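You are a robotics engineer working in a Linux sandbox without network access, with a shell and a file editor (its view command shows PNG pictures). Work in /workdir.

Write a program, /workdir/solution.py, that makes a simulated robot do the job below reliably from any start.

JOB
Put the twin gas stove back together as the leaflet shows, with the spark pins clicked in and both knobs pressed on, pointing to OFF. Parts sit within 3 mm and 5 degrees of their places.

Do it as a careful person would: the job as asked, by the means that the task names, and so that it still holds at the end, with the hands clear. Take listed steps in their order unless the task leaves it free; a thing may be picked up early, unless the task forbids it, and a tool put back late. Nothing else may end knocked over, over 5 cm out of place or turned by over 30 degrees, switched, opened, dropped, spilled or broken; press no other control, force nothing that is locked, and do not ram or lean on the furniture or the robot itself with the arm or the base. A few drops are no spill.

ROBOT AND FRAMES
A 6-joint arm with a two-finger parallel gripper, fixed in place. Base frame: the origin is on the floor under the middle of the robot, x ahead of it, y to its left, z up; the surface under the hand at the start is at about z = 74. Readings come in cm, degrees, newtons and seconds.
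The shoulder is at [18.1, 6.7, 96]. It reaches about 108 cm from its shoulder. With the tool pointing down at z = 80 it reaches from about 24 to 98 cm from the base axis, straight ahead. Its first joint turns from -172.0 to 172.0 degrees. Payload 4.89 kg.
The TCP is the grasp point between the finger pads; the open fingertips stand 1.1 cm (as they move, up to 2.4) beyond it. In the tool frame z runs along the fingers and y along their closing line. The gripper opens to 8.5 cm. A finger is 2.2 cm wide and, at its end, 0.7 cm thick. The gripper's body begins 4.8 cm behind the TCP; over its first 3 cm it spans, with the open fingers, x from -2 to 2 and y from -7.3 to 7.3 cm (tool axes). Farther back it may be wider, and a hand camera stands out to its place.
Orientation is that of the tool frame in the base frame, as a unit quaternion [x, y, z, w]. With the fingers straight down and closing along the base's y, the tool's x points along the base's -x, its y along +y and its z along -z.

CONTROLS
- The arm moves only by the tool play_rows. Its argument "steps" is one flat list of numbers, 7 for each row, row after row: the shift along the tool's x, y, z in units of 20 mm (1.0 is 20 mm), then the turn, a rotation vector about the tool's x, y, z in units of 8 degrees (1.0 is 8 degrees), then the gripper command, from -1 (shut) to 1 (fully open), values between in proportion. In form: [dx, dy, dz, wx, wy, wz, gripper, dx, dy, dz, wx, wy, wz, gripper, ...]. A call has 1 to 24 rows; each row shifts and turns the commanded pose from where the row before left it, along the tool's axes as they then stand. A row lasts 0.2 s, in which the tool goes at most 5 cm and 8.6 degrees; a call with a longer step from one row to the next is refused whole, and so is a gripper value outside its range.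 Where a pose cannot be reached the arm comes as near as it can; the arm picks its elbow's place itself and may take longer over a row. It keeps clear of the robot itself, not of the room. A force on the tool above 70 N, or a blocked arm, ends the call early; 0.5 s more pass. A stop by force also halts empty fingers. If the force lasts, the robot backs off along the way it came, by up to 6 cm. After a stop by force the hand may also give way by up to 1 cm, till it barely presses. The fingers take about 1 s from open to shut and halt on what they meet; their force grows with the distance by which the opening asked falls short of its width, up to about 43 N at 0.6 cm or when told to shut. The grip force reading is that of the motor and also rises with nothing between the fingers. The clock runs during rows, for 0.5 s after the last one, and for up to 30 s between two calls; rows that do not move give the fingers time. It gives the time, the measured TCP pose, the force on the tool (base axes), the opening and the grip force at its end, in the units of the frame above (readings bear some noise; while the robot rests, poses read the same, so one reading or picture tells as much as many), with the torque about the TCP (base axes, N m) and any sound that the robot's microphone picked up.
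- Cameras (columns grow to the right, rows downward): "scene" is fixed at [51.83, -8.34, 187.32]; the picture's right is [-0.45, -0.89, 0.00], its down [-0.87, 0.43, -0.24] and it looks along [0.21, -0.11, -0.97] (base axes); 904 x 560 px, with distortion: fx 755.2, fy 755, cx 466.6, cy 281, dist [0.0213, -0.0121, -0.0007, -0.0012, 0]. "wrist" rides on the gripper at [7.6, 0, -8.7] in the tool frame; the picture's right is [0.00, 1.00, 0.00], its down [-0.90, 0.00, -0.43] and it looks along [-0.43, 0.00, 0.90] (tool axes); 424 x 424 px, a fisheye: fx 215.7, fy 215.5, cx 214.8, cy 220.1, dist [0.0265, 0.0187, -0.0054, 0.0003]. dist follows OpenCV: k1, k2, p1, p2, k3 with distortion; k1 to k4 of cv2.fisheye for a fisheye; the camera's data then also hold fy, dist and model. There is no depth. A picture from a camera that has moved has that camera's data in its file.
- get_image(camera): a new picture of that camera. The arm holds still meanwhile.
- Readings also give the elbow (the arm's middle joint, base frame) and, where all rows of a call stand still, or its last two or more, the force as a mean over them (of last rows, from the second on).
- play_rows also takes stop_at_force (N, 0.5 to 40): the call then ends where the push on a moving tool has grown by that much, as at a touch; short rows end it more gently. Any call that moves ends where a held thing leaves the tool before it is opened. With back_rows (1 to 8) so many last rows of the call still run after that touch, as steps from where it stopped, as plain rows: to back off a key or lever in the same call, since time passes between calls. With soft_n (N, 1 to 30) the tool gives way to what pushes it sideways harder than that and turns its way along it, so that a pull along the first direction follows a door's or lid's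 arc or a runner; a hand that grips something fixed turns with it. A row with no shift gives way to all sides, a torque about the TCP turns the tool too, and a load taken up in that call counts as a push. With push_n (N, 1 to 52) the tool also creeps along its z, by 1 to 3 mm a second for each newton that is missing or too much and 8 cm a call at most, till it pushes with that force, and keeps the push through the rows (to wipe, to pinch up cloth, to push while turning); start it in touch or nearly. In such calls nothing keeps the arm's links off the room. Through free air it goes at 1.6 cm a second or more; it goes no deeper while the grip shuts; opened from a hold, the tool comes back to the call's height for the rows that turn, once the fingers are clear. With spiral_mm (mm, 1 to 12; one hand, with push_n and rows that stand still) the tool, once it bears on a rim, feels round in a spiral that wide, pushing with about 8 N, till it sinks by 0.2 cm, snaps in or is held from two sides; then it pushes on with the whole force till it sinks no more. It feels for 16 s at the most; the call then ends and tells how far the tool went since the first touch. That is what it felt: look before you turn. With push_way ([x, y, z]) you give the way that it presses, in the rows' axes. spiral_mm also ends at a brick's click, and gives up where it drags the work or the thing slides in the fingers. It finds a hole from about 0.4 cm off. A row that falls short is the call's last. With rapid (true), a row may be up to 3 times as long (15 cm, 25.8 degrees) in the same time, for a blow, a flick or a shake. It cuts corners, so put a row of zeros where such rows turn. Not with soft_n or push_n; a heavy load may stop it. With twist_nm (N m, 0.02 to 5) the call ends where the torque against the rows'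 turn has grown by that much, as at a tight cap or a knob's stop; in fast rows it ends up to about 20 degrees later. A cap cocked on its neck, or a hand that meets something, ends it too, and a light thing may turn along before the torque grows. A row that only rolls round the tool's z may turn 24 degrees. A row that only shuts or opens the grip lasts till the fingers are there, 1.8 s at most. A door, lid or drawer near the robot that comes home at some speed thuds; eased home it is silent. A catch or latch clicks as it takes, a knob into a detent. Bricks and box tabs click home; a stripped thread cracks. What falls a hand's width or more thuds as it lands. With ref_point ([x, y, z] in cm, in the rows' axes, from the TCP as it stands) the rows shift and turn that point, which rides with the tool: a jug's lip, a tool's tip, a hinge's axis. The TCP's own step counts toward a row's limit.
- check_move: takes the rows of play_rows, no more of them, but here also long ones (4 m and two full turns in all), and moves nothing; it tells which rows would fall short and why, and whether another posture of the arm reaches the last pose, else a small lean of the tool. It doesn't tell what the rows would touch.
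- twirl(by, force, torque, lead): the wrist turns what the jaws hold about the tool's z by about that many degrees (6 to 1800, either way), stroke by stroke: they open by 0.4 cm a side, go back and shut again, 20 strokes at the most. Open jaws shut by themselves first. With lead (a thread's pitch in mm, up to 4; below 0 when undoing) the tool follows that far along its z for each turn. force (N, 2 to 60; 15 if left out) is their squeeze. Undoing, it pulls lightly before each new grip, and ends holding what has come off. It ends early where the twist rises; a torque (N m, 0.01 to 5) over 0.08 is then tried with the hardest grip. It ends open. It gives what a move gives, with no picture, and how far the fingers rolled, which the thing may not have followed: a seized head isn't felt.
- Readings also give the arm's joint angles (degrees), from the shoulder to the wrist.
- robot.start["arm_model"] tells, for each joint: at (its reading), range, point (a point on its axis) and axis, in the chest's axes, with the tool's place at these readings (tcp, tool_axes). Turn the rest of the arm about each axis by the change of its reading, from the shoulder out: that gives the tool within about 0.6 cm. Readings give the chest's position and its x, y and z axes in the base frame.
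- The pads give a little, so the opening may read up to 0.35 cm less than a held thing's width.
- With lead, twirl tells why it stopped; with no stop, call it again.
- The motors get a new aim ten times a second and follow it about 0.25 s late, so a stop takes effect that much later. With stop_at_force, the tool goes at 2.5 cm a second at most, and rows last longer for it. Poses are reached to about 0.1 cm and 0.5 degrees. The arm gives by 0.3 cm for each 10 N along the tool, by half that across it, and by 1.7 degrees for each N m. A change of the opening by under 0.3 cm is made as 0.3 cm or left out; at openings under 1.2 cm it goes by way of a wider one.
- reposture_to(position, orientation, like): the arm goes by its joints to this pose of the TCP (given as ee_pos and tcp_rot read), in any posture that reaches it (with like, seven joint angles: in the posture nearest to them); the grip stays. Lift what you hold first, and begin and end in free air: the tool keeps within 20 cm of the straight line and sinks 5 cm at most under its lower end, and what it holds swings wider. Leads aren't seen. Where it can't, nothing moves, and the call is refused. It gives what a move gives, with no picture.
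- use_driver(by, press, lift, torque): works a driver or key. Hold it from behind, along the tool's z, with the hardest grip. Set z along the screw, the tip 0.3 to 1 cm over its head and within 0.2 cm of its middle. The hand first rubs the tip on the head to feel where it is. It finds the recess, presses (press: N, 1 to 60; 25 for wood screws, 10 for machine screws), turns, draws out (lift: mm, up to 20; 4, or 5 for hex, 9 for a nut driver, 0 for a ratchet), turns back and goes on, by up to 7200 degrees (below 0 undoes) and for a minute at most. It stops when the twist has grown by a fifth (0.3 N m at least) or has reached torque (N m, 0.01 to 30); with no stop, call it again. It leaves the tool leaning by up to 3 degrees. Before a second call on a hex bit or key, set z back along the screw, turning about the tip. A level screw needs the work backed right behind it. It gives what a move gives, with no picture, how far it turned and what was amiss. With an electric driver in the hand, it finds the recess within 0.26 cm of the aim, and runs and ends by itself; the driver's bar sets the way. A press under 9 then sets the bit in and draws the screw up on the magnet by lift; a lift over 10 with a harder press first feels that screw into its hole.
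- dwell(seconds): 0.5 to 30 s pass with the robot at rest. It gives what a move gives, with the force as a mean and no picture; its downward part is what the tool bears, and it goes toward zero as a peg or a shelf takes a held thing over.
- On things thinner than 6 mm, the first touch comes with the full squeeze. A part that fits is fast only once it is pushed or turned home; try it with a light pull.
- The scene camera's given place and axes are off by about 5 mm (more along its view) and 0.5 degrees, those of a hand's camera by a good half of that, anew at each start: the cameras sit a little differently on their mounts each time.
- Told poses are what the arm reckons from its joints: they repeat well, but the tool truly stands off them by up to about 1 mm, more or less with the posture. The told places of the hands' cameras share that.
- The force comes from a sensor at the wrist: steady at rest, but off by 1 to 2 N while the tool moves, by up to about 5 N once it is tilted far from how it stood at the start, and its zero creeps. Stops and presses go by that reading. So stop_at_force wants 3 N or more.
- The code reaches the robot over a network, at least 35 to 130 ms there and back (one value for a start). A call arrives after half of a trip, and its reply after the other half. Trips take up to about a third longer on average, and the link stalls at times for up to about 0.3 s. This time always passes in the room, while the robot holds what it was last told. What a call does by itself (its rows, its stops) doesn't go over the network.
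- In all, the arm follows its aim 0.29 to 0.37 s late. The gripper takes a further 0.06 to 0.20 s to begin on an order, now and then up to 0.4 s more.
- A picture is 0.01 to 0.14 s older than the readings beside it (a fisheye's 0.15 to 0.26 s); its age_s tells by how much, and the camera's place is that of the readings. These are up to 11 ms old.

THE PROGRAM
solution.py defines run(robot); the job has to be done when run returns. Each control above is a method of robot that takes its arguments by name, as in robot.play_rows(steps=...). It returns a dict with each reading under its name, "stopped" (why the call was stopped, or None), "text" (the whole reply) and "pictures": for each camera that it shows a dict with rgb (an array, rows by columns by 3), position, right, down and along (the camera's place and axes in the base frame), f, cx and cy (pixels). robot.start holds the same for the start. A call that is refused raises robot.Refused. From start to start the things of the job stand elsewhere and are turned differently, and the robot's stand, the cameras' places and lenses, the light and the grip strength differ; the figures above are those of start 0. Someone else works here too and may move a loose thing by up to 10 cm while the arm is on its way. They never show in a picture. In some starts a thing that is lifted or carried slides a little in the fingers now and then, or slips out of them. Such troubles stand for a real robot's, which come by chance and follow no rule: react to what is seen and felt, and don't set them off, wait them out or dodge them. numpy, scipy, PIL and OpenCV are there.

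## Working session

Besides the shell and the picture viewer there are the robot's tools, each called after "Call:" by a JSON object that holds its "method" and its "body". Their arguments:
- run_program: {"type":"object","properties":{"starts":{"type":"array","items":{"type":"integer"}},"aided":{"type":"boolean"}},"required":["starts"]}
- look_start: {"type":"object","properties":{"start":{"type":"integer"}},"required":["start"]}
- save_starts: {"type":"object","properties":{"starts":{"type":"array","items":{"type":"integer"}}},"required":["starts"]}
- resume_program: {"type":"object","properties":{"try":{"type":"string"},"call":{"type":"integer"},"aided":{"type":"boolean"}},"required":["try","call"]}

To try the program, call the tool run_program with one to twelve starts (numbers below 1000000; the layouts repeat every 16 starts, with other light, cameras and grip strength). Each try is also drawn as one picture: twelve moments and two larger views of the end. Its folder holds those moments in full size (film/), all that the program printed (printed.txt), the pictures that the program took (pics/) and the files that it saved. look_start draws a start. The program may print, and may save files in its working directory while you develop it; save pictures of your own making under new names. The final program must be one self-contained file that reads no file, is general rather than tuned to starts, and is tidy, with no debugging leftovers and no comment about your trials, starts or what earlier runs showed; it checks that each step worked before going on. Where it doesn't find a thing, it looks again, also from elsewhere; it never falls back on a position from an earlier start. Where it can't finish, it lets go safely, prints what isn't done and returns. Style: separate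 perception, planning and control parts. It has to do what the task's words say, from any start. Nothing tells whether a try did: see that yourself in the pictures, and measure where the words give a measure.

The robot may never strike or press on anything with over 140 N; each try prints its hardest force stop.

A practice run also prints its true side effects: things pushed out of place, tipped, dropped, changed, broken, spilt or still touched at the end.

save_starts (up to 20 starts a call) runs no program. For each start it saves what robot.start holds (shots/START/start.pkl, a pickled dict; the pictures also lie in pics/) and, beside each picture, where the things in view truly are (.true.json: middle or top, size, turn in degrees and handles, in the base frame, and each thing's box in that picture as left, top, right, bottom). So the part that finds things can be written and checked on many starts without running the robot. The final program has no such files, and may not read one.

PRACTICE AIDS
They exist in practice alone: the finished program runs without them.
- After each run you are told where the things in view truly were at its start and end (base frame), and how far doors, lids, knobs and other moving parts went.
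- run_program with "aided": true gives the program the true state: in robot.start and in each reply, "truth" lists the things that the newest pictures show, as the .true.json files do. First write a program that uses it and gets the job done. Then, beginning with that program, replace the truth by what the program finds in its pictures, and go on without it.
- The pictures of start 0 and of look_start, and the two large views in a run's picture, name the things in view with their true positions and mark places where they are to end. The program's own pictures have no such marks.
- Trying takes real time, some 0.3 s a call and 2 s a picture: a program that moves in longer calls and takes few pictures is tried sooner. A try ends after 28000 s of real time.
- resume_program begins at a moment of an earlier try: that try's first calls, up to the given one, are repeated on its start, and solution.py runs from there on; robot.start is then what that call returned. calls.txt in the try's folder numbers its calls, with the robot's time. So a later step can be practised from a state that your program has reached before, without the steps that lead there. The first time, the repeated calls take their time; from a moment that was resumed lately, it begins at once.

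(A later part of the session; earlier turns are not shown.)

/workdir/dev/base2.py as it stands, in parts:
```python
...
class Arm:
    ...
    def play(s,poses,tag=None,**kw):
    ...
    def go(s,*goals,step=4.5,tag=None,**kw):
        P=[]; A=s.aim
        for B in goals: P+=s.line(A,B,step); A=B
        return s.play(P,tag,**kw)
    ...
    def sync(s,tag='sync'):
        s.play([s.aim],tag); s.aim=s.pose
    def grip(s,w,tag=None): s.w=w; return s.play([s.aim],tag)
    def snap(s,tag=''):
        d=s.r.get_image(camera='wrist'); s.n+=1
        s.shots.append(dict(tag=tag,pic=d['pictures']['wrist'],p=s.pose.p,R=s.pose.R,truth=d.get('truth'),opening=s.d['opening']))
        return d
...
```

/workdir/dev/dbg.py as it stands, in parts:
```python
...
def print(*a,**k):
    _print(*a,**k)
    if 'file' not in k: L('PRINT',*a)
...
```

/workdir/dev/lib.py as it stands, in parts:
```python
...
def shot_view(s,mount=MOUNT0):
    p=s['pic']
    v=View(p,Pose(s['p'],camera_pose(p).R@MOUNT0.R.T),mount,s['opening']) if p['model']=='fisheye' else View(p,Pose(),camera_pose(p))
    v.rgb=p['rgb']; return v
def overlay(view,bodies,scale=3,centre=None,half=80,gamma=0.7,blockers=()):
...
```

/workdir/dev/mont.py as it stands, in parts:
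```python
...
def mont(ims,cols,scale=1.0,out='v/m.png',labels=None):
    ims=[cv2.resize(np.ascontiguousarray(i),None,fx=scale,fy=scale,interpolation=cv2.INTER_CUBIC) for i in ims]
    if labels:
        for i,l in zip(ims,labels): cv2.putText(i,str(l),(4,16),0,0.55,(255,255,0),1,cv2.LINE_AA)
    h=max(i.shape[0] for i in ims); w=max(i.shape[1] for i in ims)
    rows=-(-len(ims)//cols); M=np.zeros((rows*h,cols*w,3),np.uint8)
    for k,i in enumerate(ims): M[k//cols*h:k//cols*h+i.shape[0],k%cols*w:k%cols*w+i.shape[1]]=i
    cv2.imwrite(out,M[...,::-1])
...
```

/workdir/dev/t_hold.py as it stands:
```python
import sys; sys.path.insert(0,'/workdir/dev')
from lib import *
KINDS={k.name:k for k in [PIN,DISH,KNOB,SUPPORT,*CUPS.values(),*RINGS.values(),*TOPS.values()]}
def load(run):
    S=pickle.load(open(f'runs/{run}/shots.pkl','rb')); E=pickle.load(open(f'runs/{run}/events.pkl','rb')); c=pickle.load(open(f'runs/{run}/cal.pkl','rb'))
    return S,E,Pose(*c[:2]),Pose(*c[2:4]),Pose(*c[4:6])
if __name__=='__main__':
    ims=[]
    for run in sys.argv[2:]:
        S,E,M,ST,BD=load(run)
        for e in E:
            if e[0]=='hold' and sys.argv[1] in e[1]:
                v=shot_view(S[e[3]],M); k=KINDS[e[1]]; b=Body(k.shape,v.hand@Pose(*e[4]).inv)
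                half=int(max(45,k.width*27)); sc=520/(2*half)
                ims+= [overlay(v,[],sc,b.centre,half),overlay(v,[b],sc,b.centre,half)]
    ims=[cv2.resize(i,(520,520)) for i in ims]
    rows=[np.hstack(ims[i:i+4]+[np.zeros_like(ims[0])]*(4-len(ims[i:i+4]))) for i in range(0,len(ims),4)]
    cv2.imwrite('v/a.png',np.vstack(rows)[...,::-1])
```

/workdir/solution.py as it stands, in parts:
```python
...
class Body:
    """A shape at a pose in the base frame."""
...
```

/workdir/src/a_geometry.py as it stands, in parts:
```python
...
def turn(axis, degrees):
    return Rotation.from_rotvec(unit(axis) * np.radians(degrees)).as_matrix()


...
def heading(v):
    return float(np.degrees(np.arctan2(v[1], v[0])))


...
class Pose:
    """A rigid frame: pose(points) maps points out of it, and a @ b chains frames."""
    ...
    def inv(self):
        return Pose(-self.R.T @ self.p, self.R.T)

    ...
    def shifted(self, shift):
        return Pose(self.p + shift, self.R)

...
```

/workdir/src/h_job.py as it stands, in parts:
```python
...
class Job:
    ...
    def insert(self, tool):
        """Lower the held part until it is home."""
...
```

```bash
cd /workdir; cat > dev/t_ih.py <<'E'
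import sys; sys.path.insert(0,'/workdir/dev')
from t_hold import *
for run in sys.argv[1:]:
    S,E,M,ST,BD=load(run); TL=pickle.load(open(f'runs/{run}/tl.pkl','rb'))
    print('==',run)
    for e in E:
        if e[0]!='gripped': continue
        k=KINDS[e[1]]; n0=int(S[e[3]]['tag']); hold=Pose(*e[4]); out=[]
        for n,t,p,q,w,T in TL:
            if n0-1<=n<=n0+4 and w<S[e[3]]['opening']+.5:
                TP=Pose(p,Rotation.from_quat(q).as_matrix()); P=TP@hold.inv; c=P(k.shape.centre)
                C=[t for t in T if t['name']==k.name]
                if not C: continue
                t=min(C,key=lambda t:np.linalg.norm(c-t['centre'])); off=TP.R.T@(t['centre']-c)
                out.append(f"{n-n0}:({off[0]:.2f} {off[1]:.2f} {off[2]:.2f} t{t['tilt']-P.tilt:.0f})")
        print(f'{k.name:17s}',' '.join(out))
E
python dev/t_ih.py 014_start38 014_start36 014_start33
```

```text
== 014_start38
spark pin         -1:(-0.07 0.02 0.05 t1) 1:(-0.10 0.08 -0.02 t1) 2:(-0.13 0.03 0.01 t1) 4:(-0.03 0.05 -0.04 t4)
spark pin         -1:(0.01 0.05 -0.02 t1) 1:(-0.05 0.07 -0.02 t1) 2:(-0.02 -0.01 -0.05 t-0) 4:(-0.03 0.04 -0.04 t3)
drip dish         -1:(0.10 -0.02 0.14 t-1) 1:(0.06 -0.10 0.28 t1) 2:(0.13 -0.09 0.33 t1) 4:(0.11 -0.03 0.13 t-0)
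drip dish         -1:(-0.04 -0.05 0.02 t-0) 1:(0.05 -0.10 0.14 t-0) 2:(-0.02 -0.04 0.09 t1) 4:(0.01 -0.02 0.12 t-0)
large burner cup  -1:(-0.01 -0.01 0.01 t-1) 1:(0.01 0.01 -0.06 t-1) 2:(0.01 0.00 -0.10 t1) 4:(0.04 0.06 -0.10 t1)
small burner cup  -1:(0.05 -0.04 0.04 t-0) 1:(0.04 -0.04 0.10 t-0) 2:(-0.01 0.03 0.11 t-0) 4:(-0.01 0.03 0.03 t-0)
large flame ring  -1:(0.07 0.01 0.01 t-0) 1:(0.04 0.00 -0.04 t-0) 2:(0.10 0.07 -0.04 t1) 4:(0.14 0.04 -0.08 t-0)
small flame ring  -1:(0.18 0.03 0.06 t-0) 1:(0.15 0.00 0.00 t-0) 2:(0.13 0.03 -0.04 t-0) 4:(0.11 0.08 -0.05 t-0)
large burner top  -1:(0.02 0.05 -0.06 t-0) 1:(0.01 0.07 -0.02 t-0) 2:(0.06 0.05 0.00 t-0) 4:(0.04 0.04 -0.07 t-0)
small burner top  -1:(0.07 0.00 -0.03 t1) 1:(0.05 -0.00 -0.04 t1) 2:(-0.00 0.04 -0.06 t1) 4:(0.07 0.02 0.00 t1)
stove knob        -1:(-0.01 -0.03 0.00 t-0) 1:(0.03 0.01 0.01 t-0) 2:(0.07 0.01 0.50 t-0) 4:(0.04 0.03 0.44 t-0)
stove knob        -1:(0.12 -0.04 -0.06 t-0) 1:(0.08 -0.02 0.43 t-0) 2:(0.10 -0.01 0.35 t-0) 4:(0.08 0.08 0.42 t-0)
pan support       -1:(0.06 0.01 -0.09 t-0) 1:(0.05 0.01 -0.09 t0) 2:(0.08 0.03 -0.08 t-0) 4:(0.03 0.01 -0.02 t-0)
pan support       -1:(0.07 -0.01 -0.10 t-0) 1:(0.06 0.03 -0.09 t-0) 2:(-0.00 0.08 -0.11 t-0) 4:(0.05 -0.02 -0.06 t-0)
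== 014_start36
spark pin         -1:(-0.20 0.05 -0.02 t1) 1:(-0.09 0.04 -0.00 t1) 2:(-0.15 0.05 0.01 t1) 4:(-0.08 0.01 -0.05 t4)
spark pin         -1:(-0.14 0.00 0.03 t1) 1:(-0.16 -0.01 0.06 t1) 2:(-0.12 -0.04 -0.03 t1) 4:(-0.02 -0.02 -0.02 t5)
drip dish         -1:(-0.02 -0.14 0.14 t-0) 1:(-0.06 -0.08 0.21 t1) 2:(-0.08 -0.05 0.33 t1) 4:(-0.06 -0.08 0.17 t-0)
drip dish         -1:(-0.05 -0.12 -0.05 t-0) 1:(-0.08 -0.08 0.06 t1) 2:(-0.09 -0.10 0.11 t1) 4:(-0.04 -0.03 -0.09 t2)
large burner cup  -1:(0.01 0.01 -0.08 t-0) 1:(0.01 -0.00 -0.03 t-0) 2:(-0.03 -0.02 0.02 t-0) 4:(-0.02 -0.01 -0.08 t-0)
small burner cup  -1:(0.00 -0.08 -0.06 t-0) 1:(-0.02 -0.02 0.03 t-0) 2:(-0.05 0.00 0.02 t1) 4:(-0.01 -0.04 0.02 t-0)
large flame ring  -1:(-0.02 0.04 0.04 t-0) 1:(0.05 -0.02 0.02 t-0) 2:(0.04 -0.02 -0.02 t1) 4:(-0.01 0.01 -0.06 t-0)
small flame ring  -1:(0.00 -0.03 -0.11 t-0) 1:(-0.02 -0.04 -0.09 t-0) 2:(-0.03 0.04 -0.02 t-0) 4:(0.02 0.05 -0.12 t-0)
large burner top  -1:(-0.01 -0.03 -0.07 t-0) 1:(-0.03 -0.01 -0.04 t-0) 2:(0.05 0.01 -0.01 t1) 4:(-0.01 0.01 -0.06 t-0)
small burner top  -1:(0.03 0.04 -0.10 t-0) 1:(0.03 0.02 -0.07 t-0) 2:(0.07 -0.03 -0.03 t-0) 4:(0.06 0.03 -0.08 t1)
stove knob        -1:(0.06 0.03 -0.09 t-0) 1:(-0.00 0.01 -0.09 t-0) 2:(0.02 -0.04 -0.16 t-0) 4:(0.00 0.08 -0.10 t-0)
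stove knob        -1:(0.06 -0.01 -0.08 t-0) 1:(0.02 -0.01 -0.09 t-0) 2:(0.04 -0.03 -0.09 t1) 4:(0.04 -0.04 -0.06 t-0)
pan support       -1:(-0.07 -0.03 -0.06 t0) 1:(-0.13 -0.02 -0.06 t0) 2:(-0.03 -0.01 -0.04 t-0) 4:(-0.01 -0.02 -0.09 t-0)
pan support       -1:(0.00 -0.04 -0.07 t-0) 1:(0.00 0.01 -0.08 t-0) 2:(-0.06 0.02 -0.06 t-0) 4:(-0.04 -0.01 0.00 t-0)
== 014_start33
spark pin         -1:(-0.02 -0.02 -0.03 t1) 1:(-0.03 -0.05 -0.00 t1) 2:(0.04 -0.03 0.02 t1) 4:(0.03 -0.00 -0.03 t1)
spark pin         -1:(0.01 0.07 -0.00 t1) 1:(0.04 -0.02 -0.03 t0) 2:(0.03 -0.03 -0.01 t1) 4:(-0.04 -0.05 0.01 t1)
drip dish         -1:(0.02 0.03 -0.04 t-0) 1:(0.03 0.09 0.04 t-0) 2:(-0.01 0.08 0.08 t1) 4:(0.01 0.08 0.03 t-0)
drip dish         -1:(-0.04 -0.08 -0.04 t-0) 1:(0.03 -0.14 0.02 t-0) 2:(0.00 -0.10 0.03 t1) 4:(0.06 -0.09 -0.11 t2)
large burner cup  -1:(0.02 0.03 -0.08 t-1) 1:(0.01 -0.04 -0.02 t-1) 2:(-0.08 -0.01 -0.03 t1) 4:(-0.06 -0.02 -0.06 t-0)
small burner cup  -1:(0.10 -0.00 -0.12 t-0) 1:(0.08 0.02 -0.11 t-0) 2:(0.07 0.03 -0.13 t-0) 4:(0.04 -0.04 -0.13 t-0)
large flame ring  -1:(-0.02 -0.04 -0.04 t-0) 1:(-0.03 0.03 -0.10 t-0) 2:(-0.01 0.04 -0.14 t-0) 4:(0.02 -0.01 -0.14 t-0)
small flame ring  -1:(-0.00 -0.07 -0.09 t-0) 1:(0.00 -0.07 0.00 t-0) 2:(0.01 0.01 -0.03 t1) 4:(0.00 -0.02 -0.09 t-0)
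large burner top  -1:(-0.02 -0.05 -0.08 t-0) 1:(-0.03 -0.06 -0.12 t-0) 2:(-0.02 -0.02 -0.03 t-0) 4:(-0.02 0.01 -0.08 t-0)
small burner top  -1:(0.07 0.02 -0.07 t-0) 1:(0.09 -0.06 -0.11 t-0) 2:(0.06 0.01 -0.05 t-0) 4:(0.12 -0.03 -0.06 t-0)
stove knob        -1:(-0.12 -0.03 -0.05 t-0) 1:(-0.12 0.00 0.28 t-0) 2:(-0.11 0.01 0.35 t-0) 4:(-0.08 0.00 0.33 t-0)
stove knob        -1:(0.01 -0.04 -0.10 t-0) 1:(0.02 -0.01 -0.12 t-0) 2:(0.06 0.01 -0.09 t-0) 4:(0.08 0.01 -0.08 t-0)
pan support       -1:(0.03 0.03 -0.03 t0) 1:(0.05 0.04 -0.00 t0) 2:(-0.01 0.00 -0.00 t-0) 4:(-0.00 0.02 0.03 t-0)
pan support       -1:(0.08 -0.02 -0.06 t-0) 1:(0.50 0.00 6.79 t-0) 2:(0.53 -0.01 13.78 t-0)
pan support       -1:(0.10 0.00 -0.02 t-0) 1:(0.09 0.03 -0.06 t-0) 2:(0.12 -0.04 -0.00 t-0) 4:(0.03 -0.04 -0.01 t-0)
```

```bash
cd /workdir; grep -h -E "seated spark" runs/014_*/log.txt | cut -c1-210;  grep -h -B5 -A4 "PRINT pan" runs/014_start36/log.txt | cut -c1-210; grep -h -A9 "==== stove knob" runs/014_start38/log.txt | cut -c1-170
```

```text
[ 50   122s]   seated spark pin 0.60 off [ 0.04 -0.12 -0.01] tilt 2.4 yaw 0.0 | vs seat  truth-est [-0.13 -0.03  0.02] tilt 1 yaw -165.0
[ 67   154s]   seated spark pin 0.48 off [-0.01 -0.39 -0.01] tilt 2.3 yaw 0.0 | vs seat  truth-est [-0.06  0.    0.02] tilt 2 yaw -175.0
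[ 50   124s]   seated spark pin 0.61 off [ 0.02 -0.23 -0.  ] tilt 3.6 yaw -0.0 | vs seat  truth-est [ 0.02 -0.04 -0.03] tilt 1 yaw -155.0
[ 67   157s]   seated spark pin 0.45 off [-0.02 -0.19 -0.  ] tilt 7.8 yaw 0.0 | vs seat  truth-est [-0.05 -0.05 -0.03] tilt 0 yaw -135.0
[ 50   119s]   seated spark pin 0.57 off [ 0.08 -0.33 -0.01] tilt 0.1 yaw -0.0 | vs seat  truth-est [-0.01 -0.04 -0.05] tilt 1 yaw -146.0
[ 67   152s]   seated spark pin 0.58 off [ 0.01 -0.36 -0.01] tilt 0.7 yaw 0.0 | vs seat  truth-est [ 0.06 -0.04 -0.05] tilt 0 yaw -145.0
[ 50   123s]   seated spark pin 0.62 off [ 0.05 -0.1  -0.  ] tilt 2.9 yaw 0.1 | vs seat  truth-est [ 0.06 -0.1   0.02] tilt 0 yaw -154.0
[ 67   157s]   seated spark pin 0.67 off [ 0.01 -0.04 -0.  ] tilt 1.6 yaw 0.0 | vs seat  truth-est [ 0.07 -0.06  0.02] tilt 3 yaw -144.0
[ 50   123s]   seated spark pin 0.64 off [ 0.09 -0.27 -0.02] tilt 5.1 yaw 0.0 | vs seat  truth-est [-0.06  0.07 -0.04] tilt 4 yaw -166.0
[ 67   156s]   seated spark pin 0.69 off [-0.04 -0.03  0.  ] tilt 2.2 yaw -0.0 | vs seat  truth-est [ 0.01  0.09 -0.04] tilt 5 yaw -155.0
[ 50   123s]   seated spark pin 0.61 off [-0.02  0.01  0.01] tilt 1.3 yaw -0.0 | vs seat  truth-est [-0.07  0.06 -0.04] tilt 5 yaw -103.0
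[ 67   155s]   seated spark pin 0.63 off [-0.01 -0.02  0.  ] tilt 2.6 yaw -0.1 | vs seat  truth-est [-0.07  0.01 -0.04] tilt 2 yaw -154.0
[218   465s]   pressed [ 0.01 -0.02 -0.11] snap
[222   470s]   seated stove knob 0.69 off [ 0.01 -0.04 -0.05] tilt 2.9 yaw 0.1 | vs seat  truth-est [ 0.02 -0.03 -0.02] tilt 0 yaw -135.0
[222   470s] grasp ==== pan support at [-43.6   10.23   2.98] ptilt 7 lean 15 depth 1.30 open 2.7 tooltilt 12 roll 17 (0.3s)
[224   475s]   review pan support 0.75 d 12 moved [ 0.05 -0.01  0.  ]  truth-est [ 0.03  0.06 -0.06] tilt 7 yaw -69.0
[228   484s] set_opening 0.0 (0.0s)
[229   485s] PRINT pan support on the left: the fingers did not close on the pan support as they should
[238   504s]   sight pan support 0.84 [-44.16  19.57   2.63] tilt 5
[238   504s] search 1 of 1 (3.2s)
[238   504s] grasp ==== pan support at [-44.16  19.57   2.63] ptilt 5 lean 25 depth 1.30 open 2.7 tooltilt 21 roll 20 (0.2s)
[240   510s]   review pan support 0.84 d 13 moved [-0.01  0.02  0.  ]  truth-est [-0.01 -0.03 -0.02] tilt 5 yaw -75.0
[189   402s] grasp ==== stove knob at [ -4.95 -15.28   1.01] ptilt 0 lean 0 depth 0.75 open 3.5 tooltilt 0 roll -72 (0.1s)
[191   406s]   review stove knob 0.38 d 11 moved [-0.06  0.04  0.  ]  truth-est [0.01 0.02 0.08] tilt 0 yaw 144.0
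[191   406s]   review stove knob 0.62 d 9 moved [0.04 0.01 0.  ]  truth-est [-0.04 -0.07  0.07] tilt 0 yaw -29.0
[195   415s] set_opening 1.29 (0.0s)
[196   415s]       in hand [-0.01 -0.03  0.  ] tilt 0 exp 0 dyaw 0 w 1.29
[198   422s]       IN HAND CHANGED [0.07 0.01 0.5 ] tilt 0 exp 0 dyaw 0 w 1.29
[199   422s]   hold stove knob 0.60 slid [-0.15 -0.    0.67] [ 0.  -2.5 -0.1] tilt 2.3  truth-est [-0.01 -0.24  0.17] tilt 0 yaw -135.0
[200   424s]      rows 22 {'stop_at_force': 4} p [72.31 -7.55 85.45] F [-0.5  0.1 -0.7] w 1.29 stopped in row 11: the force on the tool changed by as much as was asked; t
[200   424s]   touch [0.02 0.02 1.12] 
[201   427s]      rows 10 {'push_n': 48, 'soft_n': 2} p [72.24 -7.55 84.76] F [-2.4 -0.4 48.2] w 1.29  snap
--
[206   435s] grasp ==== stove knob at [  0.9  -16.32   1.01] ptilt 0 lean 0 depth 0.75 open 3.5 tooltilt 0 roll 110 (0.1s)
[208   439s]   review stove knob 0.65 d 9 moved [ 0.05 -0.1  -0.  ]  truth-est [-0.02 -0.09  0.08] tilt 0 yaw 144.0
[212   447s] set_opening 1.29 (0.0s)
[213   447s]       in hand [ 0.12 -0.04 -0.06] tilt 0 exp 0 dyaw 0 w 1.29
[214   450s]       IN HAND CHANGED [ 0.08 -0.02  0.43] tilt 0 exp 0 dyaw 0 w 1.29
[216   454s]   hold stove knob 0.59 slid [-0.12 -0.01  0.6 ] [ 0.  -2.7 -0.4] tilt 2.8  truth-est [ 0.   -0.23  0.25] tilt 0 yaw -135.0
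[217   458s]      rows 22 {'stop_at_force': 4} p [ 66.9  -12.92  84.83] F [-0.7  0.1  0.1] w 1.29 stopped in row 16: the force on the tool changed by as much as was asked
[217   458s]   touch [-0.04 -0.01  0.5 ] 
[218   460s]      rows 10 {'push_n': 48, 'soft_n': 2} p [ 66.93 -12.94  84.7 ] F [-1.   0.5 47.2] w 1.29  snap
[219   462s]      rows 8 {'push_n': 1, 'soft_n': 1} p [ 66.93 -12.94  84.7 ] F [ 0.1 -0.4  0.2] w 1.29  
```

```bash
cd /workdir; sed -n 40,68p runs/014_start36/calls.txt | cut -c1-150; grep -h "==== spark" runs/014_*/log.txt | cut -c1-150; cat dev/base2.py | head -50
```

```text
40 102.8 s get_image
41 104.9 s play_rows
42 108.4 s play_rows
43 108.5 s get_image
44 112.5 s play_rows
45 115.2 s play_rows
46 117.5 s play_rows
47 118.8 s play_rows
48 120.9 s play_rows
49 122.7 s play_rows
50 122.7 s get_image
51 126.8 s play_rows
52 127.0 s get_image
53 128.9 s play_rows
54 130.4 s play_rows
55 134.5 s play_rows
56 136.0 s play_rows
57 136.1 s get_image
58 138.2 s play_rows
59 141.7 s play_rows
60 141.8 s get_image
61 145.7 s play_rows
62 148.4 s play_rows
63 150.7 s play_rows
64 152.1 s play_rows
65 154.2 s play_rows
66 156.1 s play_rows
67 156.2 s get_image
68 162.4 s play_rows
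[ 33    65s] grasp ==== spark pin at [ -2.21 -11.     1.88] ptilt 0 lean 7 depth 0.72 open 3.0 tooltilt 7 roll -26 (1.5s)
[ 50   122s] grasp ==== spark pin at [  2.2  -11.05   1.89] ptilt 0 lean 0 depth 0.72 open 3.0 tooltilt 0 roll -29 (0.7s)
[ 33    67s] grasp ==== spark pin at [ -2.2  -10.99   1.88] ptilt 0 lean 0 depth 0.72 open 3.0 tooltilt 0 roll -18 (0.8s)
[ 50   124s] grasp ==== spark pin at [  2.22 -10.94   1.89] ptilt 0 lean 0 depth 0.72 open 3.0 tooltilt 0 roll 7 (0.7s)
[ 33    65s] grasp ==== spark pin at [ -2.2  -11.01   1.88] ptilt 0 lean 0 depth 0.72 open 3.0 tooltilt 0 roll -9 (0.9s)
[ 50   119s] grasp ==== spark pin at [  2.15 -11.04   1.88] ptilt 0 lean 0 depth 0.72 open 3.0 tooltilt 0 roll 2 (0.8s)
[ 33    68s] grasp ==== spark pin at [ -2.21 -11.02   1.88] ptilt 0 lean 0 depth 0.72 open 3.0 tooltilt 0 roll -20 (0.9s)
[ 50   123s] grasp ==== spark pin at [  2.21 -11.18   1.89] ptilt 0 lean 0 depth 0.72 open 3.0 tooltilt 0 roll 6 (0.7s)
[ 33    67s] grasp ==== spark pin at [ -2.2  -10.99   1.89] ptilt 0 lean 0 depth 0.72 open 3.0 tooltilt 0 roll -32 (0.9s)
[ 50   123s] grasp ==== spark pin at [  2.17 -10.95   1.89] ptilt 0 lean 0 depth 0.72 open 3.0 tooltilt 0 roll -7 (0.7s)
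[ 33    65s] grasp ==== spark pin at [ -2.18 -11.     1.87] ptilt 0 lean 0 depth 0.72 open 3.0 tooltilt 0 roll 30 (0.9s)
[ 50   123s] grasp ==== spark pin at [  2.18 -11.07   1.87] ptilt 0 lean 0 depth 0.72 open 3.0 tooltilt 0 roll -4 (0.8s)
import pickle
np.set_printoptions(precision=2, suppress=True, linewidth=170)
def down(yaw):
    c, s = np.cos(np.radians(yaw)), np.sin(np.radians(yaw))
    return np.array([[c, s, 0], [s, -c, 0], [0, 0, -1.0]])
def tip(w): return 1.1+0.945*(np.sqrt(5.715**2-(3.76-(8.5-w)/2)**2)-4.304)
class Arm:
    def __init__(s, robot):
        s.r=robot; s.take(robot.start); s.aim=s.pose; s.w=8.5 if s.d['opening']>8 else 0; s.shots=[]; s.n=0
    def take(s,d):
        s.d=d; s.pose=Pose(d['ee_pos'],Rotation.from_quat(d['tcp_rot']).as_matrix()); return d
    def log(s,tag):
        d=s.d; extra=[l for l in d['text'].split('\n') if not any(l.startswith(k) for k in ('time','ee_pos','tcp_rot','contact_f','wrist_t','opening','gripper_f','joint','elbow','chest','truth'))]
        print(f"[{s.n}] {tag}: t={d['time']:.1f} p={s.pose.p} off={s.pose.p-s.aim.p} ang={angle_of(s.pose.R.T@s.aim.R):.2f} F={np.array(d['contact_force'])} T={np.array(d['wrist_torque'])} w={d['opening']} g={d['gripper_force']} stop={(d['stopped'] or '')[:40]} {[e[:150] for e in extra if not e.startswith('stopped in')]}")
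    def play(s,poses,tag=None,**kw):
        while poses:
            rows=[]
            for P in poses[:24]:
                t=s.aim.twist_to(P); rows+=list(t[:3]/2)+list(np.degrees(t[3:])/8)+[np.clip(s.w/4.25-1,-1,1)]; s.aim=P
            d=s.take(s.r.play_rows(steps=[float(v) for v in rows],**kw)); poses=poses[24:]; s.n+=1
            if tag or d['stopped']: s.log(tag)
            if d['stopped'] or 'push_n' in kw or 'soft_n' in kw: s.aim=s.pose; break
        return d
    def line(s,A,B,step=4.5,rot=8):
        n=max(1,int(np.ceil(max(np.linalg.norm(B.p-A.p)/step,angle_of(A.R.T@B.R)/rot))))
        return [Pose(A.p+(B.p-A.p)*k/n,A.towards(B,k/n).R) for k in range(1,n+1)]
    def go(s,*goals,step=4.5,tag=None,**kw):
        P=[]; A=s.aim
        for B in goals: P+=s.line(A,B,step); A=B
        return s.play(P,tag,**kw)
    def over(s,B,z=92,tag=None):
        return s.go(Pose([*s.aim.p[:2],max(z,s.aim.p[2])],s.aim.R),Pose([*B.p[:2],max(z,B.p[2])],B.R),B,B,tag=tag)
    def sync(s,tag='sync'):
        s.play([s.aim],tag); s.aim=s.pose
    def grip(s,w,tag=None): s.w=w; return s.play([s.aim],tag)
    def snap(s,tag=''):
        d=s.r.get_image(camera='wrist'); s.n+=1
        s.shots.append(dict(tag=tag,pic=d['pictures']['wrist'],p=s.pose.p,R=s.pose.R,truth=d.get('truth'),opening=s.d['opening']))
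        return d
    def save(s): pickle.dump(s.shots,open('shots.pkl','wb'))
KEYS={'stopped','text','time','ee_pos','tcp_rot','contact_force','wrist_torque','opening','gripper_force','joint angles','elbow','chest position','chest axes','pictures','truth',"joints allow a turn about the tool's z of"}
def things(d):
    t=d['truth']
    if isinstance(t,dict): t=t.get('things',t)
    return t
```

```bash
cd /workdir; cat > dev/x1.py <<'E'
def run(robot):
    a=Arm(robot); a.w=8.5
    def pin(tag):
        T=[t for t in a.d['truth'] if t['name']=='spark pin' and t['centre'][2]>80]
        print('   ',tag,[(t['centre'],t['tilt']) for t in T])
    a.sync(); a.snap(); a.sync(); pin('start')
    home=a.pose.shifted(-7*Z)
    for roll in (90,0):
        G=Pose(home.p,turn(Z,roll)@home.R)
        a.w=3; a.go(G.shifted(7*Z)); a.go(G,G,G,step=1.5,tag='down'); pin('down')
        a.grip(0,'shut'); pin('shut')
        a.play([a.aim]*6,'soft',soft_n=1); pin('soft')
        a.grip(1.9,'open'); pin('open')
        a.go(a.aim.shifted(7*Z),step=1.5); pin('up')
E
cat src/a_geometry.py dev/base2.py dev/x1.py > solution.py
```

```text
(no output)
```

Call:
{"method": "resume_program", "body": {"try": "runs/014_start36", "call": 67, "aided": true}}

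```text
start 36: the program ran to its end; ended at 182 s after 15 calls; force stops 0; side effects: none; picture: runs/015_start36/film.png
truly, at the start (base frame, cm): drip dish middle [87.0, 14.9, 75.6], turned -57.0 degrees; large burner cup middle [78.1, -5.3, 76.5], turned -135.0 degrees; large flame ring middle [72.8, 1.3, 75.9], turned 142.0 degrees; large burner top middle [48.0, -17.9, 75.9], turned 40.0 degrees; pan support middle [102.0, -2.2, 78.1], turned -70.0 degrees; drip dish middle [29.4, -46.0, 75.7], turned -70.0 degrees; small burner cup middle [44.5, -41.0, 76.5], turned -135.0 degrees; small flame ring middle [36.6, -30.9, 75.9], turned -164.0 degrees; small burner top middle [45.6, -31.9, 75.9], turned -179.0 degrees; pan support middle [45.4, -56.0, 78.2], turned -135.0 degrees; spark pin middle [57.8, -16.5, 77.0], turned -135.0 degrees; stove knob middle [61.9, -4.3, 76.2], turned -114.0 degrees; spark pin middle [54.7, -19.6, 77.0], turned -135.0 degrees; stove knob middle [69.9, -7.5, 76.2], turned -81.0 degrees
truly, at the end (base frame, cm): drip dish middle [87.0, 14.9, 75.6], turned -57.0 degrees; large burner cup middle [78.1, -5.3, 76.5], turned -135.0 degrees; large flame ring middle [72.8, 1.3, 75.9], turned 142.0 degrees; large burner top middle [48.0, -17.9, 75.9], turned 40.0 degrees; pan support middle [102.0, -2.2, 78.1], turned -69.0 degrees; drip dish middle [29.4, -46.0, 75.7], turned -70.0 degrees; small burner cup middle [44.5, -41.0, 76.5], turned -135.0 degrees; small flame ring middle [36.6, -30.9, 75.9], turned -164.0 degrees; small burner top middle [45.6, -31.9, 75.9], turned -179.0 degrees; pan support middle [45.4, -56.0, 78.2], turned -135.0 degrees; spark pin middle [79.8, -26.7, 83.3], turned -166.0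 degrees; stove knob middle [61.9, -4.3, 76.2], turned -114.0 degrees; spark pin middle [64.8, -41.5, 83.3], turned -156.0 degrees; stove knob middle [69.9, -7.5, 76.2], turned -81.0 degrees; twin stove middle [67.9, -30.4, 78.7], turned -135.0 degrees; gas stove board middle [64.0, -25.8, 75.2], turned -135.0 degrees
[1] sync: t=157.1 p=[ 64.87 -41.52  92.53] off=[0. 0. 0.] ang=0.00 F=[-0.6  0.   0. ] T=[-0.01 -0.07  0.  ] w=8.52 g=0.1 stop= ['mean force: [-0.41, -0.02, 0.01]']
[3] sync: t=158.1 p=[ 64.87 -41.52  92.53] off=[0. 0. 0.] ang=0.00 F=[-0.5  0.   0. ] T=[ 0.   -0.05 -0.01] w=8.52 g=0.0 stop= ['mean force: [-0.41, -0.04, 0.02]']
    start [([79.8, -26.7, 83.3], 4), ([64.9, -41.6, 83.3], 5)]
[5] down: t=163.3 p=[ 64.79 -41.52  85.58] off=[-0.08  0.    0.05] ang=0.32 F=[-0.1  0.2  0.1] T=[-0.02 -0.02  0.01] w=2.96 g=0.0 stop= ['mean force: [-0.12, 0.01, 0.13]']
    down [([79.8, -26.7, 83.3], 4), ([64.9, -41.6, 83.3], 5)]
[6] shut: t=165.1 p=[ 64.79 -41.53  85.58] off=[-0.08 -0.01  0.05] ang=0.32 F=[ 0.1 -0.1  0.4] T=[-0.04 -0.02  0.01] w=0.76 g=42.8 stop= ['mean force: [0.02, -0.08, 0.33]']
    shut [([79.8, -26.7, 83.3], 4), ([64.8, -41.5, 83.3], 1)]
[7] soft: t=167.0 p=[ 64.79 -41.53  85.58] off=[-0.08 -0.01  0.05] ang=0.32 F=[ 0.3 -0.3  0.3] T=[-0.01 -0.03  0.01] w=0.76 g=42.9 stop= ['mean force: [0.19, -0.21, 0.4]']
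    soft [([79.8, -26.7, 83.3], 4), ([64.8, -41.5, 83.3], 1)]
[8] open: t=168.1 p=[ 64.8  -41.52  85.58] off=[0.01 0.01 0.  ] ang=0.47 F=[-0.5  0.1  0.5] T=[-0.03 -0.07  0.01] w=1.96 g=0.0 stop= ['mean force: [-0.25, -0.13, 0.34]']
    open [([79.8, -26.7, 83.3], 4), ([64.8, -41.5, 83.3], 1)]
    up [([79.8, -26.7, 83.3], 4), ([64.8, -41.5, 83.3], 1)]
[11] down: t=175.0 p=[ 64.9  -41.56  85.6 ] off=[ 0.03 -0.04  0.07] ang=0.44 F=[-0.6  0.1  0.3] T=[-0.02 -0.09  0.  ] w=3.04 g=0.1 stop= ['mean force: [-0.47, -0.18, 0.14]']
    down [([79.8, -26.7, 83.3], 4), ([64.8, -41.5, 83.3], 1)]
[12] shut: t=176.7 p=[ 64.9  -41.56  85.61] off=[ 0.03 -0.04  0.08] ang=0.49 F=[-0.5  0.   0.5] T=[-0.01 -0.06  0.  ] w=0.76 g=43.2 stop= ['mean force: [-0.56, 0.03, 0.36]']
    shut [([79.8, -26.7, 83.3], 3), ([64.8, -41.5, 83.3], 1)]
[13] soft: t=178.7 p=[ 64.9  -41.56  85.61] off=[ 0.03 -0.04  0.08] ang=0.49 F=[-0.7 -0.1  0.4] T=[-0.01 -0.08  0.  ] w=0.76 g=42.8 stop= ['mean force: [-0.53, -0.04, 0.43]']
    soft [([79.8, -26.7, 83.3], 3), ([64.8, -41.5, 83.3], 1)]
[14] open: t=180.0 p=[ 64.9  -41.56  85.61] off=[0. 0. 0.] ang=0.00 F=[-0.6  0.2  0.2] T=[-0.03 -0.09 -0.01] w=1.96 g=0.0 stop= ['mean force: [-0.54, -0.01, 0.36]']
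    open [([79.8, -26.7, 83.3], 3), ([64.8, -41.5, 83.3], 1)]
    up [([79.8, -26.7, 83.3], 3), ([64.8, -41.5, 83.3], 1)]
```

```bash
cd /workdir; cat src/*.py dev/dbg.py > solution.py; cat > dev/t_h2.py <<'E'
import sys; sys.path.insert(0,'/workdir/dev')
from t_hold import *
ims=[]
for name,run,i in eval(sys.argv[1]):
    S,E,M,ST,BD=load(run)
    e=[e for e in E if e[0]=='hold' and name in e[1]][i]
    v=shot_view(S[e[3]],M); k=KINDS[e[1]]; b=Body(k.shape,v.hand@Pose(*e[4]).inv)
    half=int(max(40,k.width*27)); sc=400/(2*half)
    ims+= [overlay(v,[],sc,b.centre,half),overlay(v,[b],sc,b.centre,half)]
ims=[cv2.resize(i,(400,400)) for i in ims]
mont(ims,4,1,'v/a.png')
E
rm -f v/a.png; python dev/t_h2.py "[('pin','014_start34',0),('pin','014_start33',1),('knob','014_start34',0),('knob','014_start35',1),('cup','014_start34',0),('cup','014_start33',1),('top','014_start34',0),('top','014_start33',1)]"
```

```text
(no output)
```

View /workdir/v/a.png

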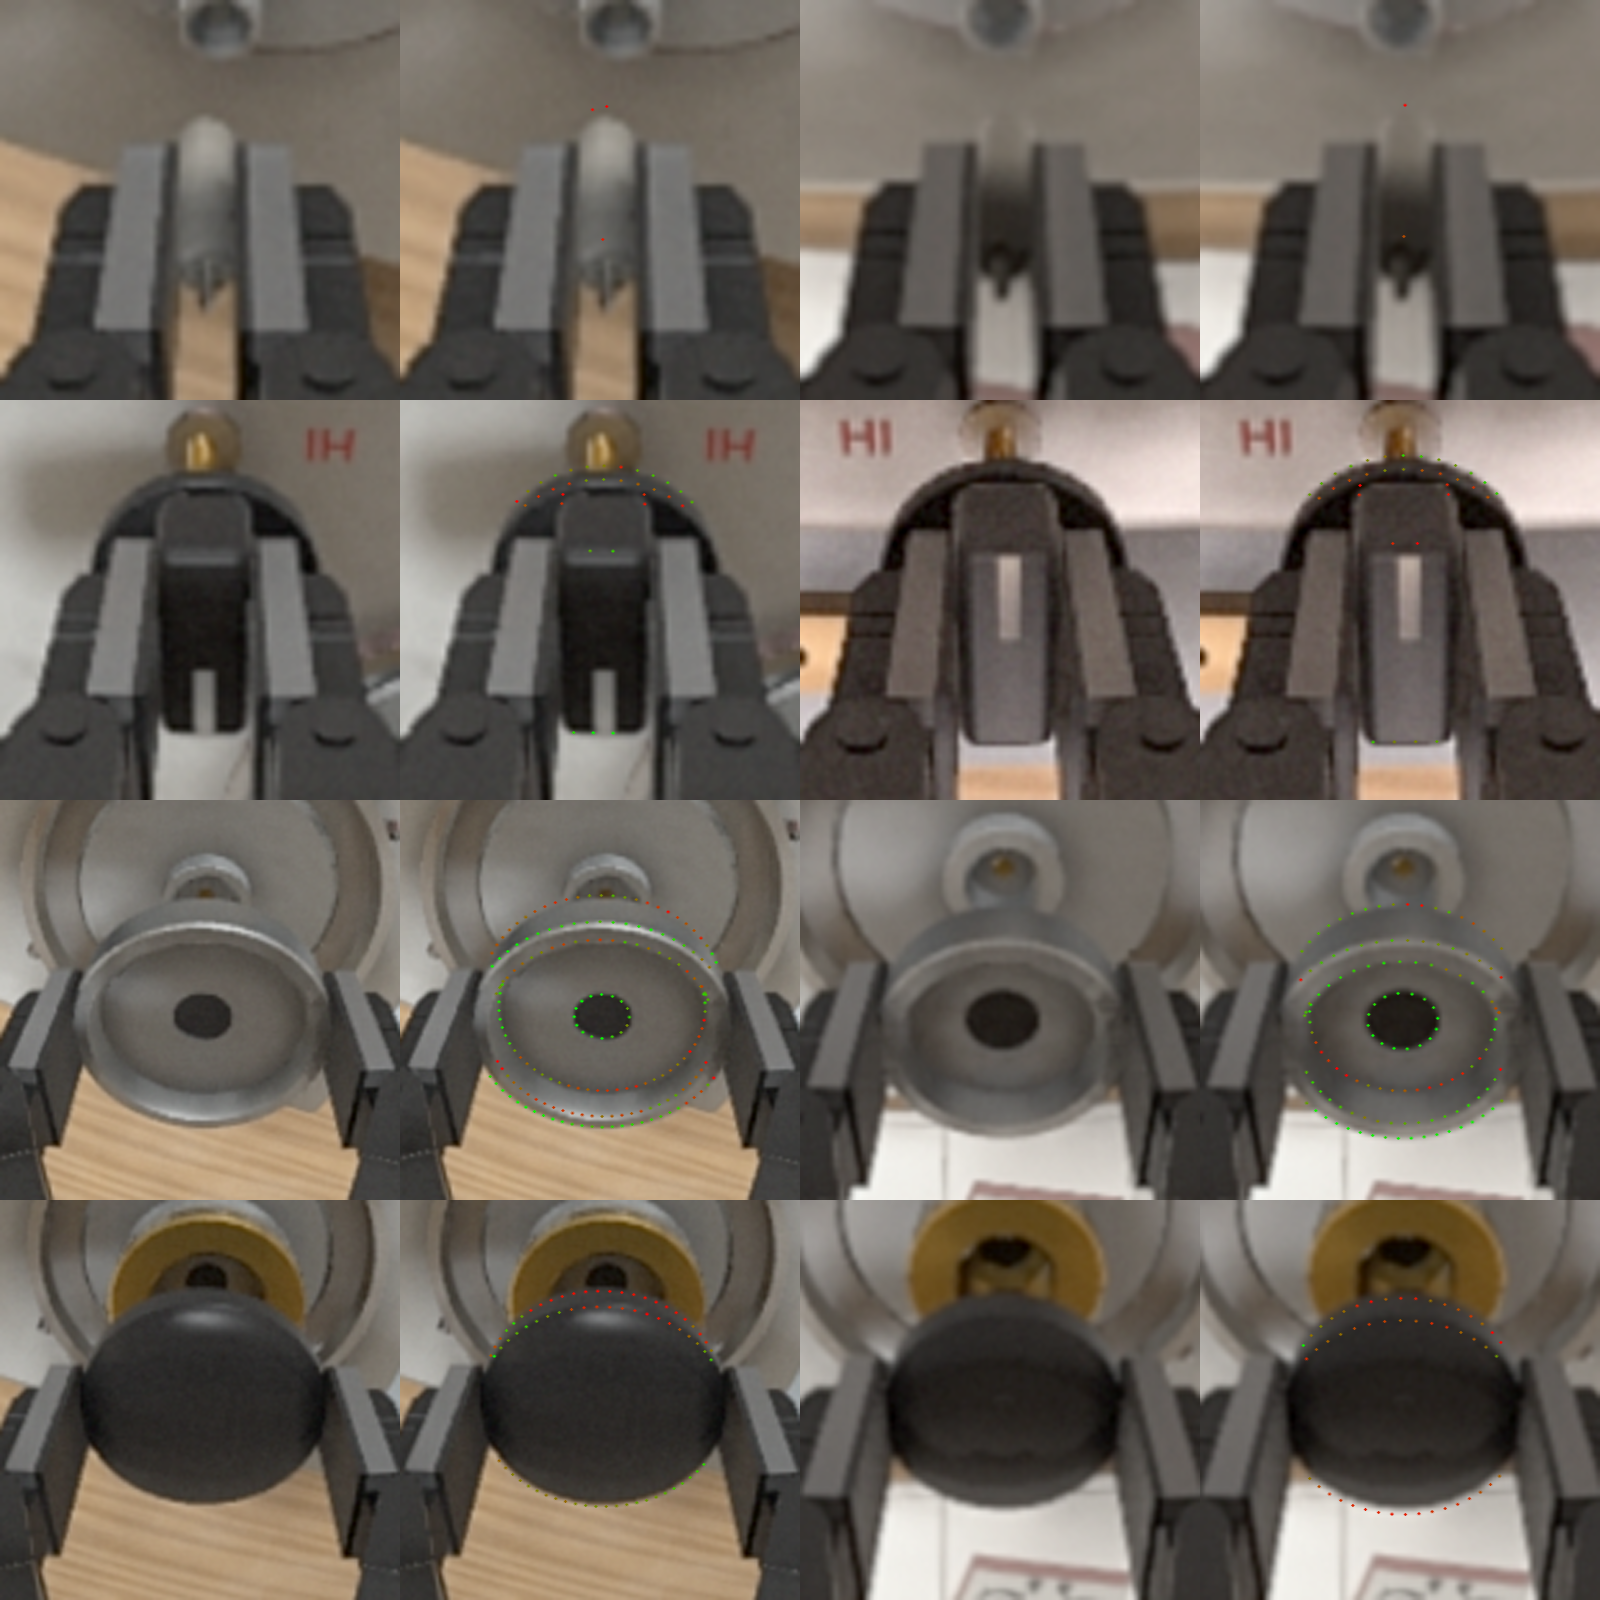

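```bash
cd /workdir; cat > dev/t_z.py <<'E'
import sys; sys.path.insert(0,'/workdir/dev')
from t_hold import *
for run in sorted(glob.glob('runs/01[34]_*')):
    S,E,M,ST,BD=load(run[5:])
    T=[t for s in S for t in s['truth'] if t['name'] in('twin stove',)][0]
    print(run,ST.p,BD.p,(ST.inv@BD).p,f'{heading(ST.R[:,0]):.2f} {heading(BD.R[:,0]):.2f}',T['centre'],T['foot_top_z'],M.p)
print({t['name']:(t['size'],t['foot_top_z']) for s in S[:16] for t in s['truth'] if t['tilt']==0})
print({t['name']:(t['size'],t['foot_top_z']) for s in S[-1:] for t in s['truth'] if t['tilt']==0})
E
python dev/t_z.py
```

```text
runs/013_start5 [ 78.83 -19.48  75.07] [ 74.52 -15.22  75.02] [ 0.03 -6.06 -0.05] -135.04 -135.09 [78.5, -19.8, 78.7] [75.1, 82.4] [ 7.44  0.06 -8.22]
runs/013_start8 [ 71.8  -19.46  75.12] [ 67.5  -15.17  75.11] [ 0.01 -6.07 -0.  ] -135.03 -135.03 [71.4, -19.8, 78.7] [75.1, 82.4] [ 7.71 -0.02 -8.9 ]
runs/014_start32 [ 82.36 -30.18  75.08] [ 78.06 -25.9   75.05] [ 0.02 -6.07 -0.03] -135.09 -135.10 [82.0, -30.4, 78.7] [75.1, 82.4] [ 7.5   0.17 -8.54]
runs/014_start33 [ 71.78 -33.61  75.13] [ 67.48 -29.34  75.09] [ 0.02 -6.06 -0.04] -134.98 -135.02 [71.4, -33.9, 78.7] [75.1, 82.4] [ 7.99  0.06 -9.21]
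runs/014_start34 [ 78.86 -26.52  75.15] [ 74.59 -22.25  75.09] [ 0.   -6.04 -0.06] -135.01 -134.97 [78.5, -26.9, 78.7] [75.1, 82.4] [ 7.76  0.23 -9.01]
runs/014_start35 [ 71.86 -19.43  75.08] [ 67.56 -15.15  75.02] [ 0.01 -6.07 -0.06] -134.94 -134.95 [71.4, -19.8, 78.7] [75.1, 82.4] [ 7.06 -0.11 -8.37]
runs/014_start36 [ 68.24 -30.07  75.14] [ 63.94 -25.79  75.09] [ 0.02 -6.06 -0.05] -135.04 -135.05 [67.9, -30.4, 78.7] [75.1, 82.4] [ 7.52  0.17 -8.44]
runs/014_start38 [ 75.34 -15.98  75.14] [ 71.06 -11.7   75.12] [ 0.01 -6.06 -0.03] -135.08 -135.10 [74.9, -16.3, 78.7] [75.1, 82.4] [ 7.13 -0.23 -8.08]
{'large burner cup': ([5.8, 5.8, 2.9], [75.1, 78.0]), 'large flame ring': ([5.8, 5.8, 1.7], [75.1, 76.8]), 'large burner top': ([5.4, 5.4, 1.6], [75.1, 76.7]), 'drip dish': ([12.5, 12.5, 1.3], [75.1, 76.4]), 'small burner cup': ([4.4, 4.4, 2.9], [75.1, 78.0]), 'small flame ring': ([4.4, 4.4, 1.7], [75.1, 76.8]), 'small burner top': ([4.0, 4.0, 1.6], [75.1, 76.7]), 'pan support': ([15.6, 15.6, 6.2], [75.1, 81.3]), 'spark pin': ([0.8, 0.8, 3.8], [75.1, 78.9]), 'stove knob': ([3.6, 3.6, 2.2], [75.1, 77.3]), 'twin stove': ([41.0, 21.0, 7.3], [75.1, 82.4]), 'gas stove board': ([88.0, 34.0, 2.5], [74.0, 76.5]), 'gas stove leaflet': ([42.0, 19.3, 26.5], [74.0, 100.5])}
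{'drip dish': ([12.5, 12.5, 1.3], [80.9, 82.2]), 'large burner cup': ([5.8, 5.8, 2.9], [81.5, 84.4]), 'large flame ring': ([5.8, 5.8, 1.7], [83.8, 85.5]), 'large burner top': ([5.4, 5.4, 1.6], [84.9, 86.5]), 'pan support': ([15.6, 15.6, 6.2], [80.9, 87.1]), 'small burner cup': ([4.4, 4.4, 2.9], [81.5, 84.4]), 'small flame ring': ([4.4, 4.4, 1.7], [83.8, 85.5]), 'small burner top': ([4.0, 4.0, 1.6], [84.9, 86.5]), 'stove knob': ([3.6, 3.6, 2.2], [81.2, 83.4]), 'twin stove': ([41.0, 21.0, 7.3], [75.1, 82.4]), 'gas stove board': ([88.0, 34.0, 2.5], [74.0, 76.5]), 'gas stove leaflet': ([42.0, 19.3, 26.5], [74.0, 100.5])}
```

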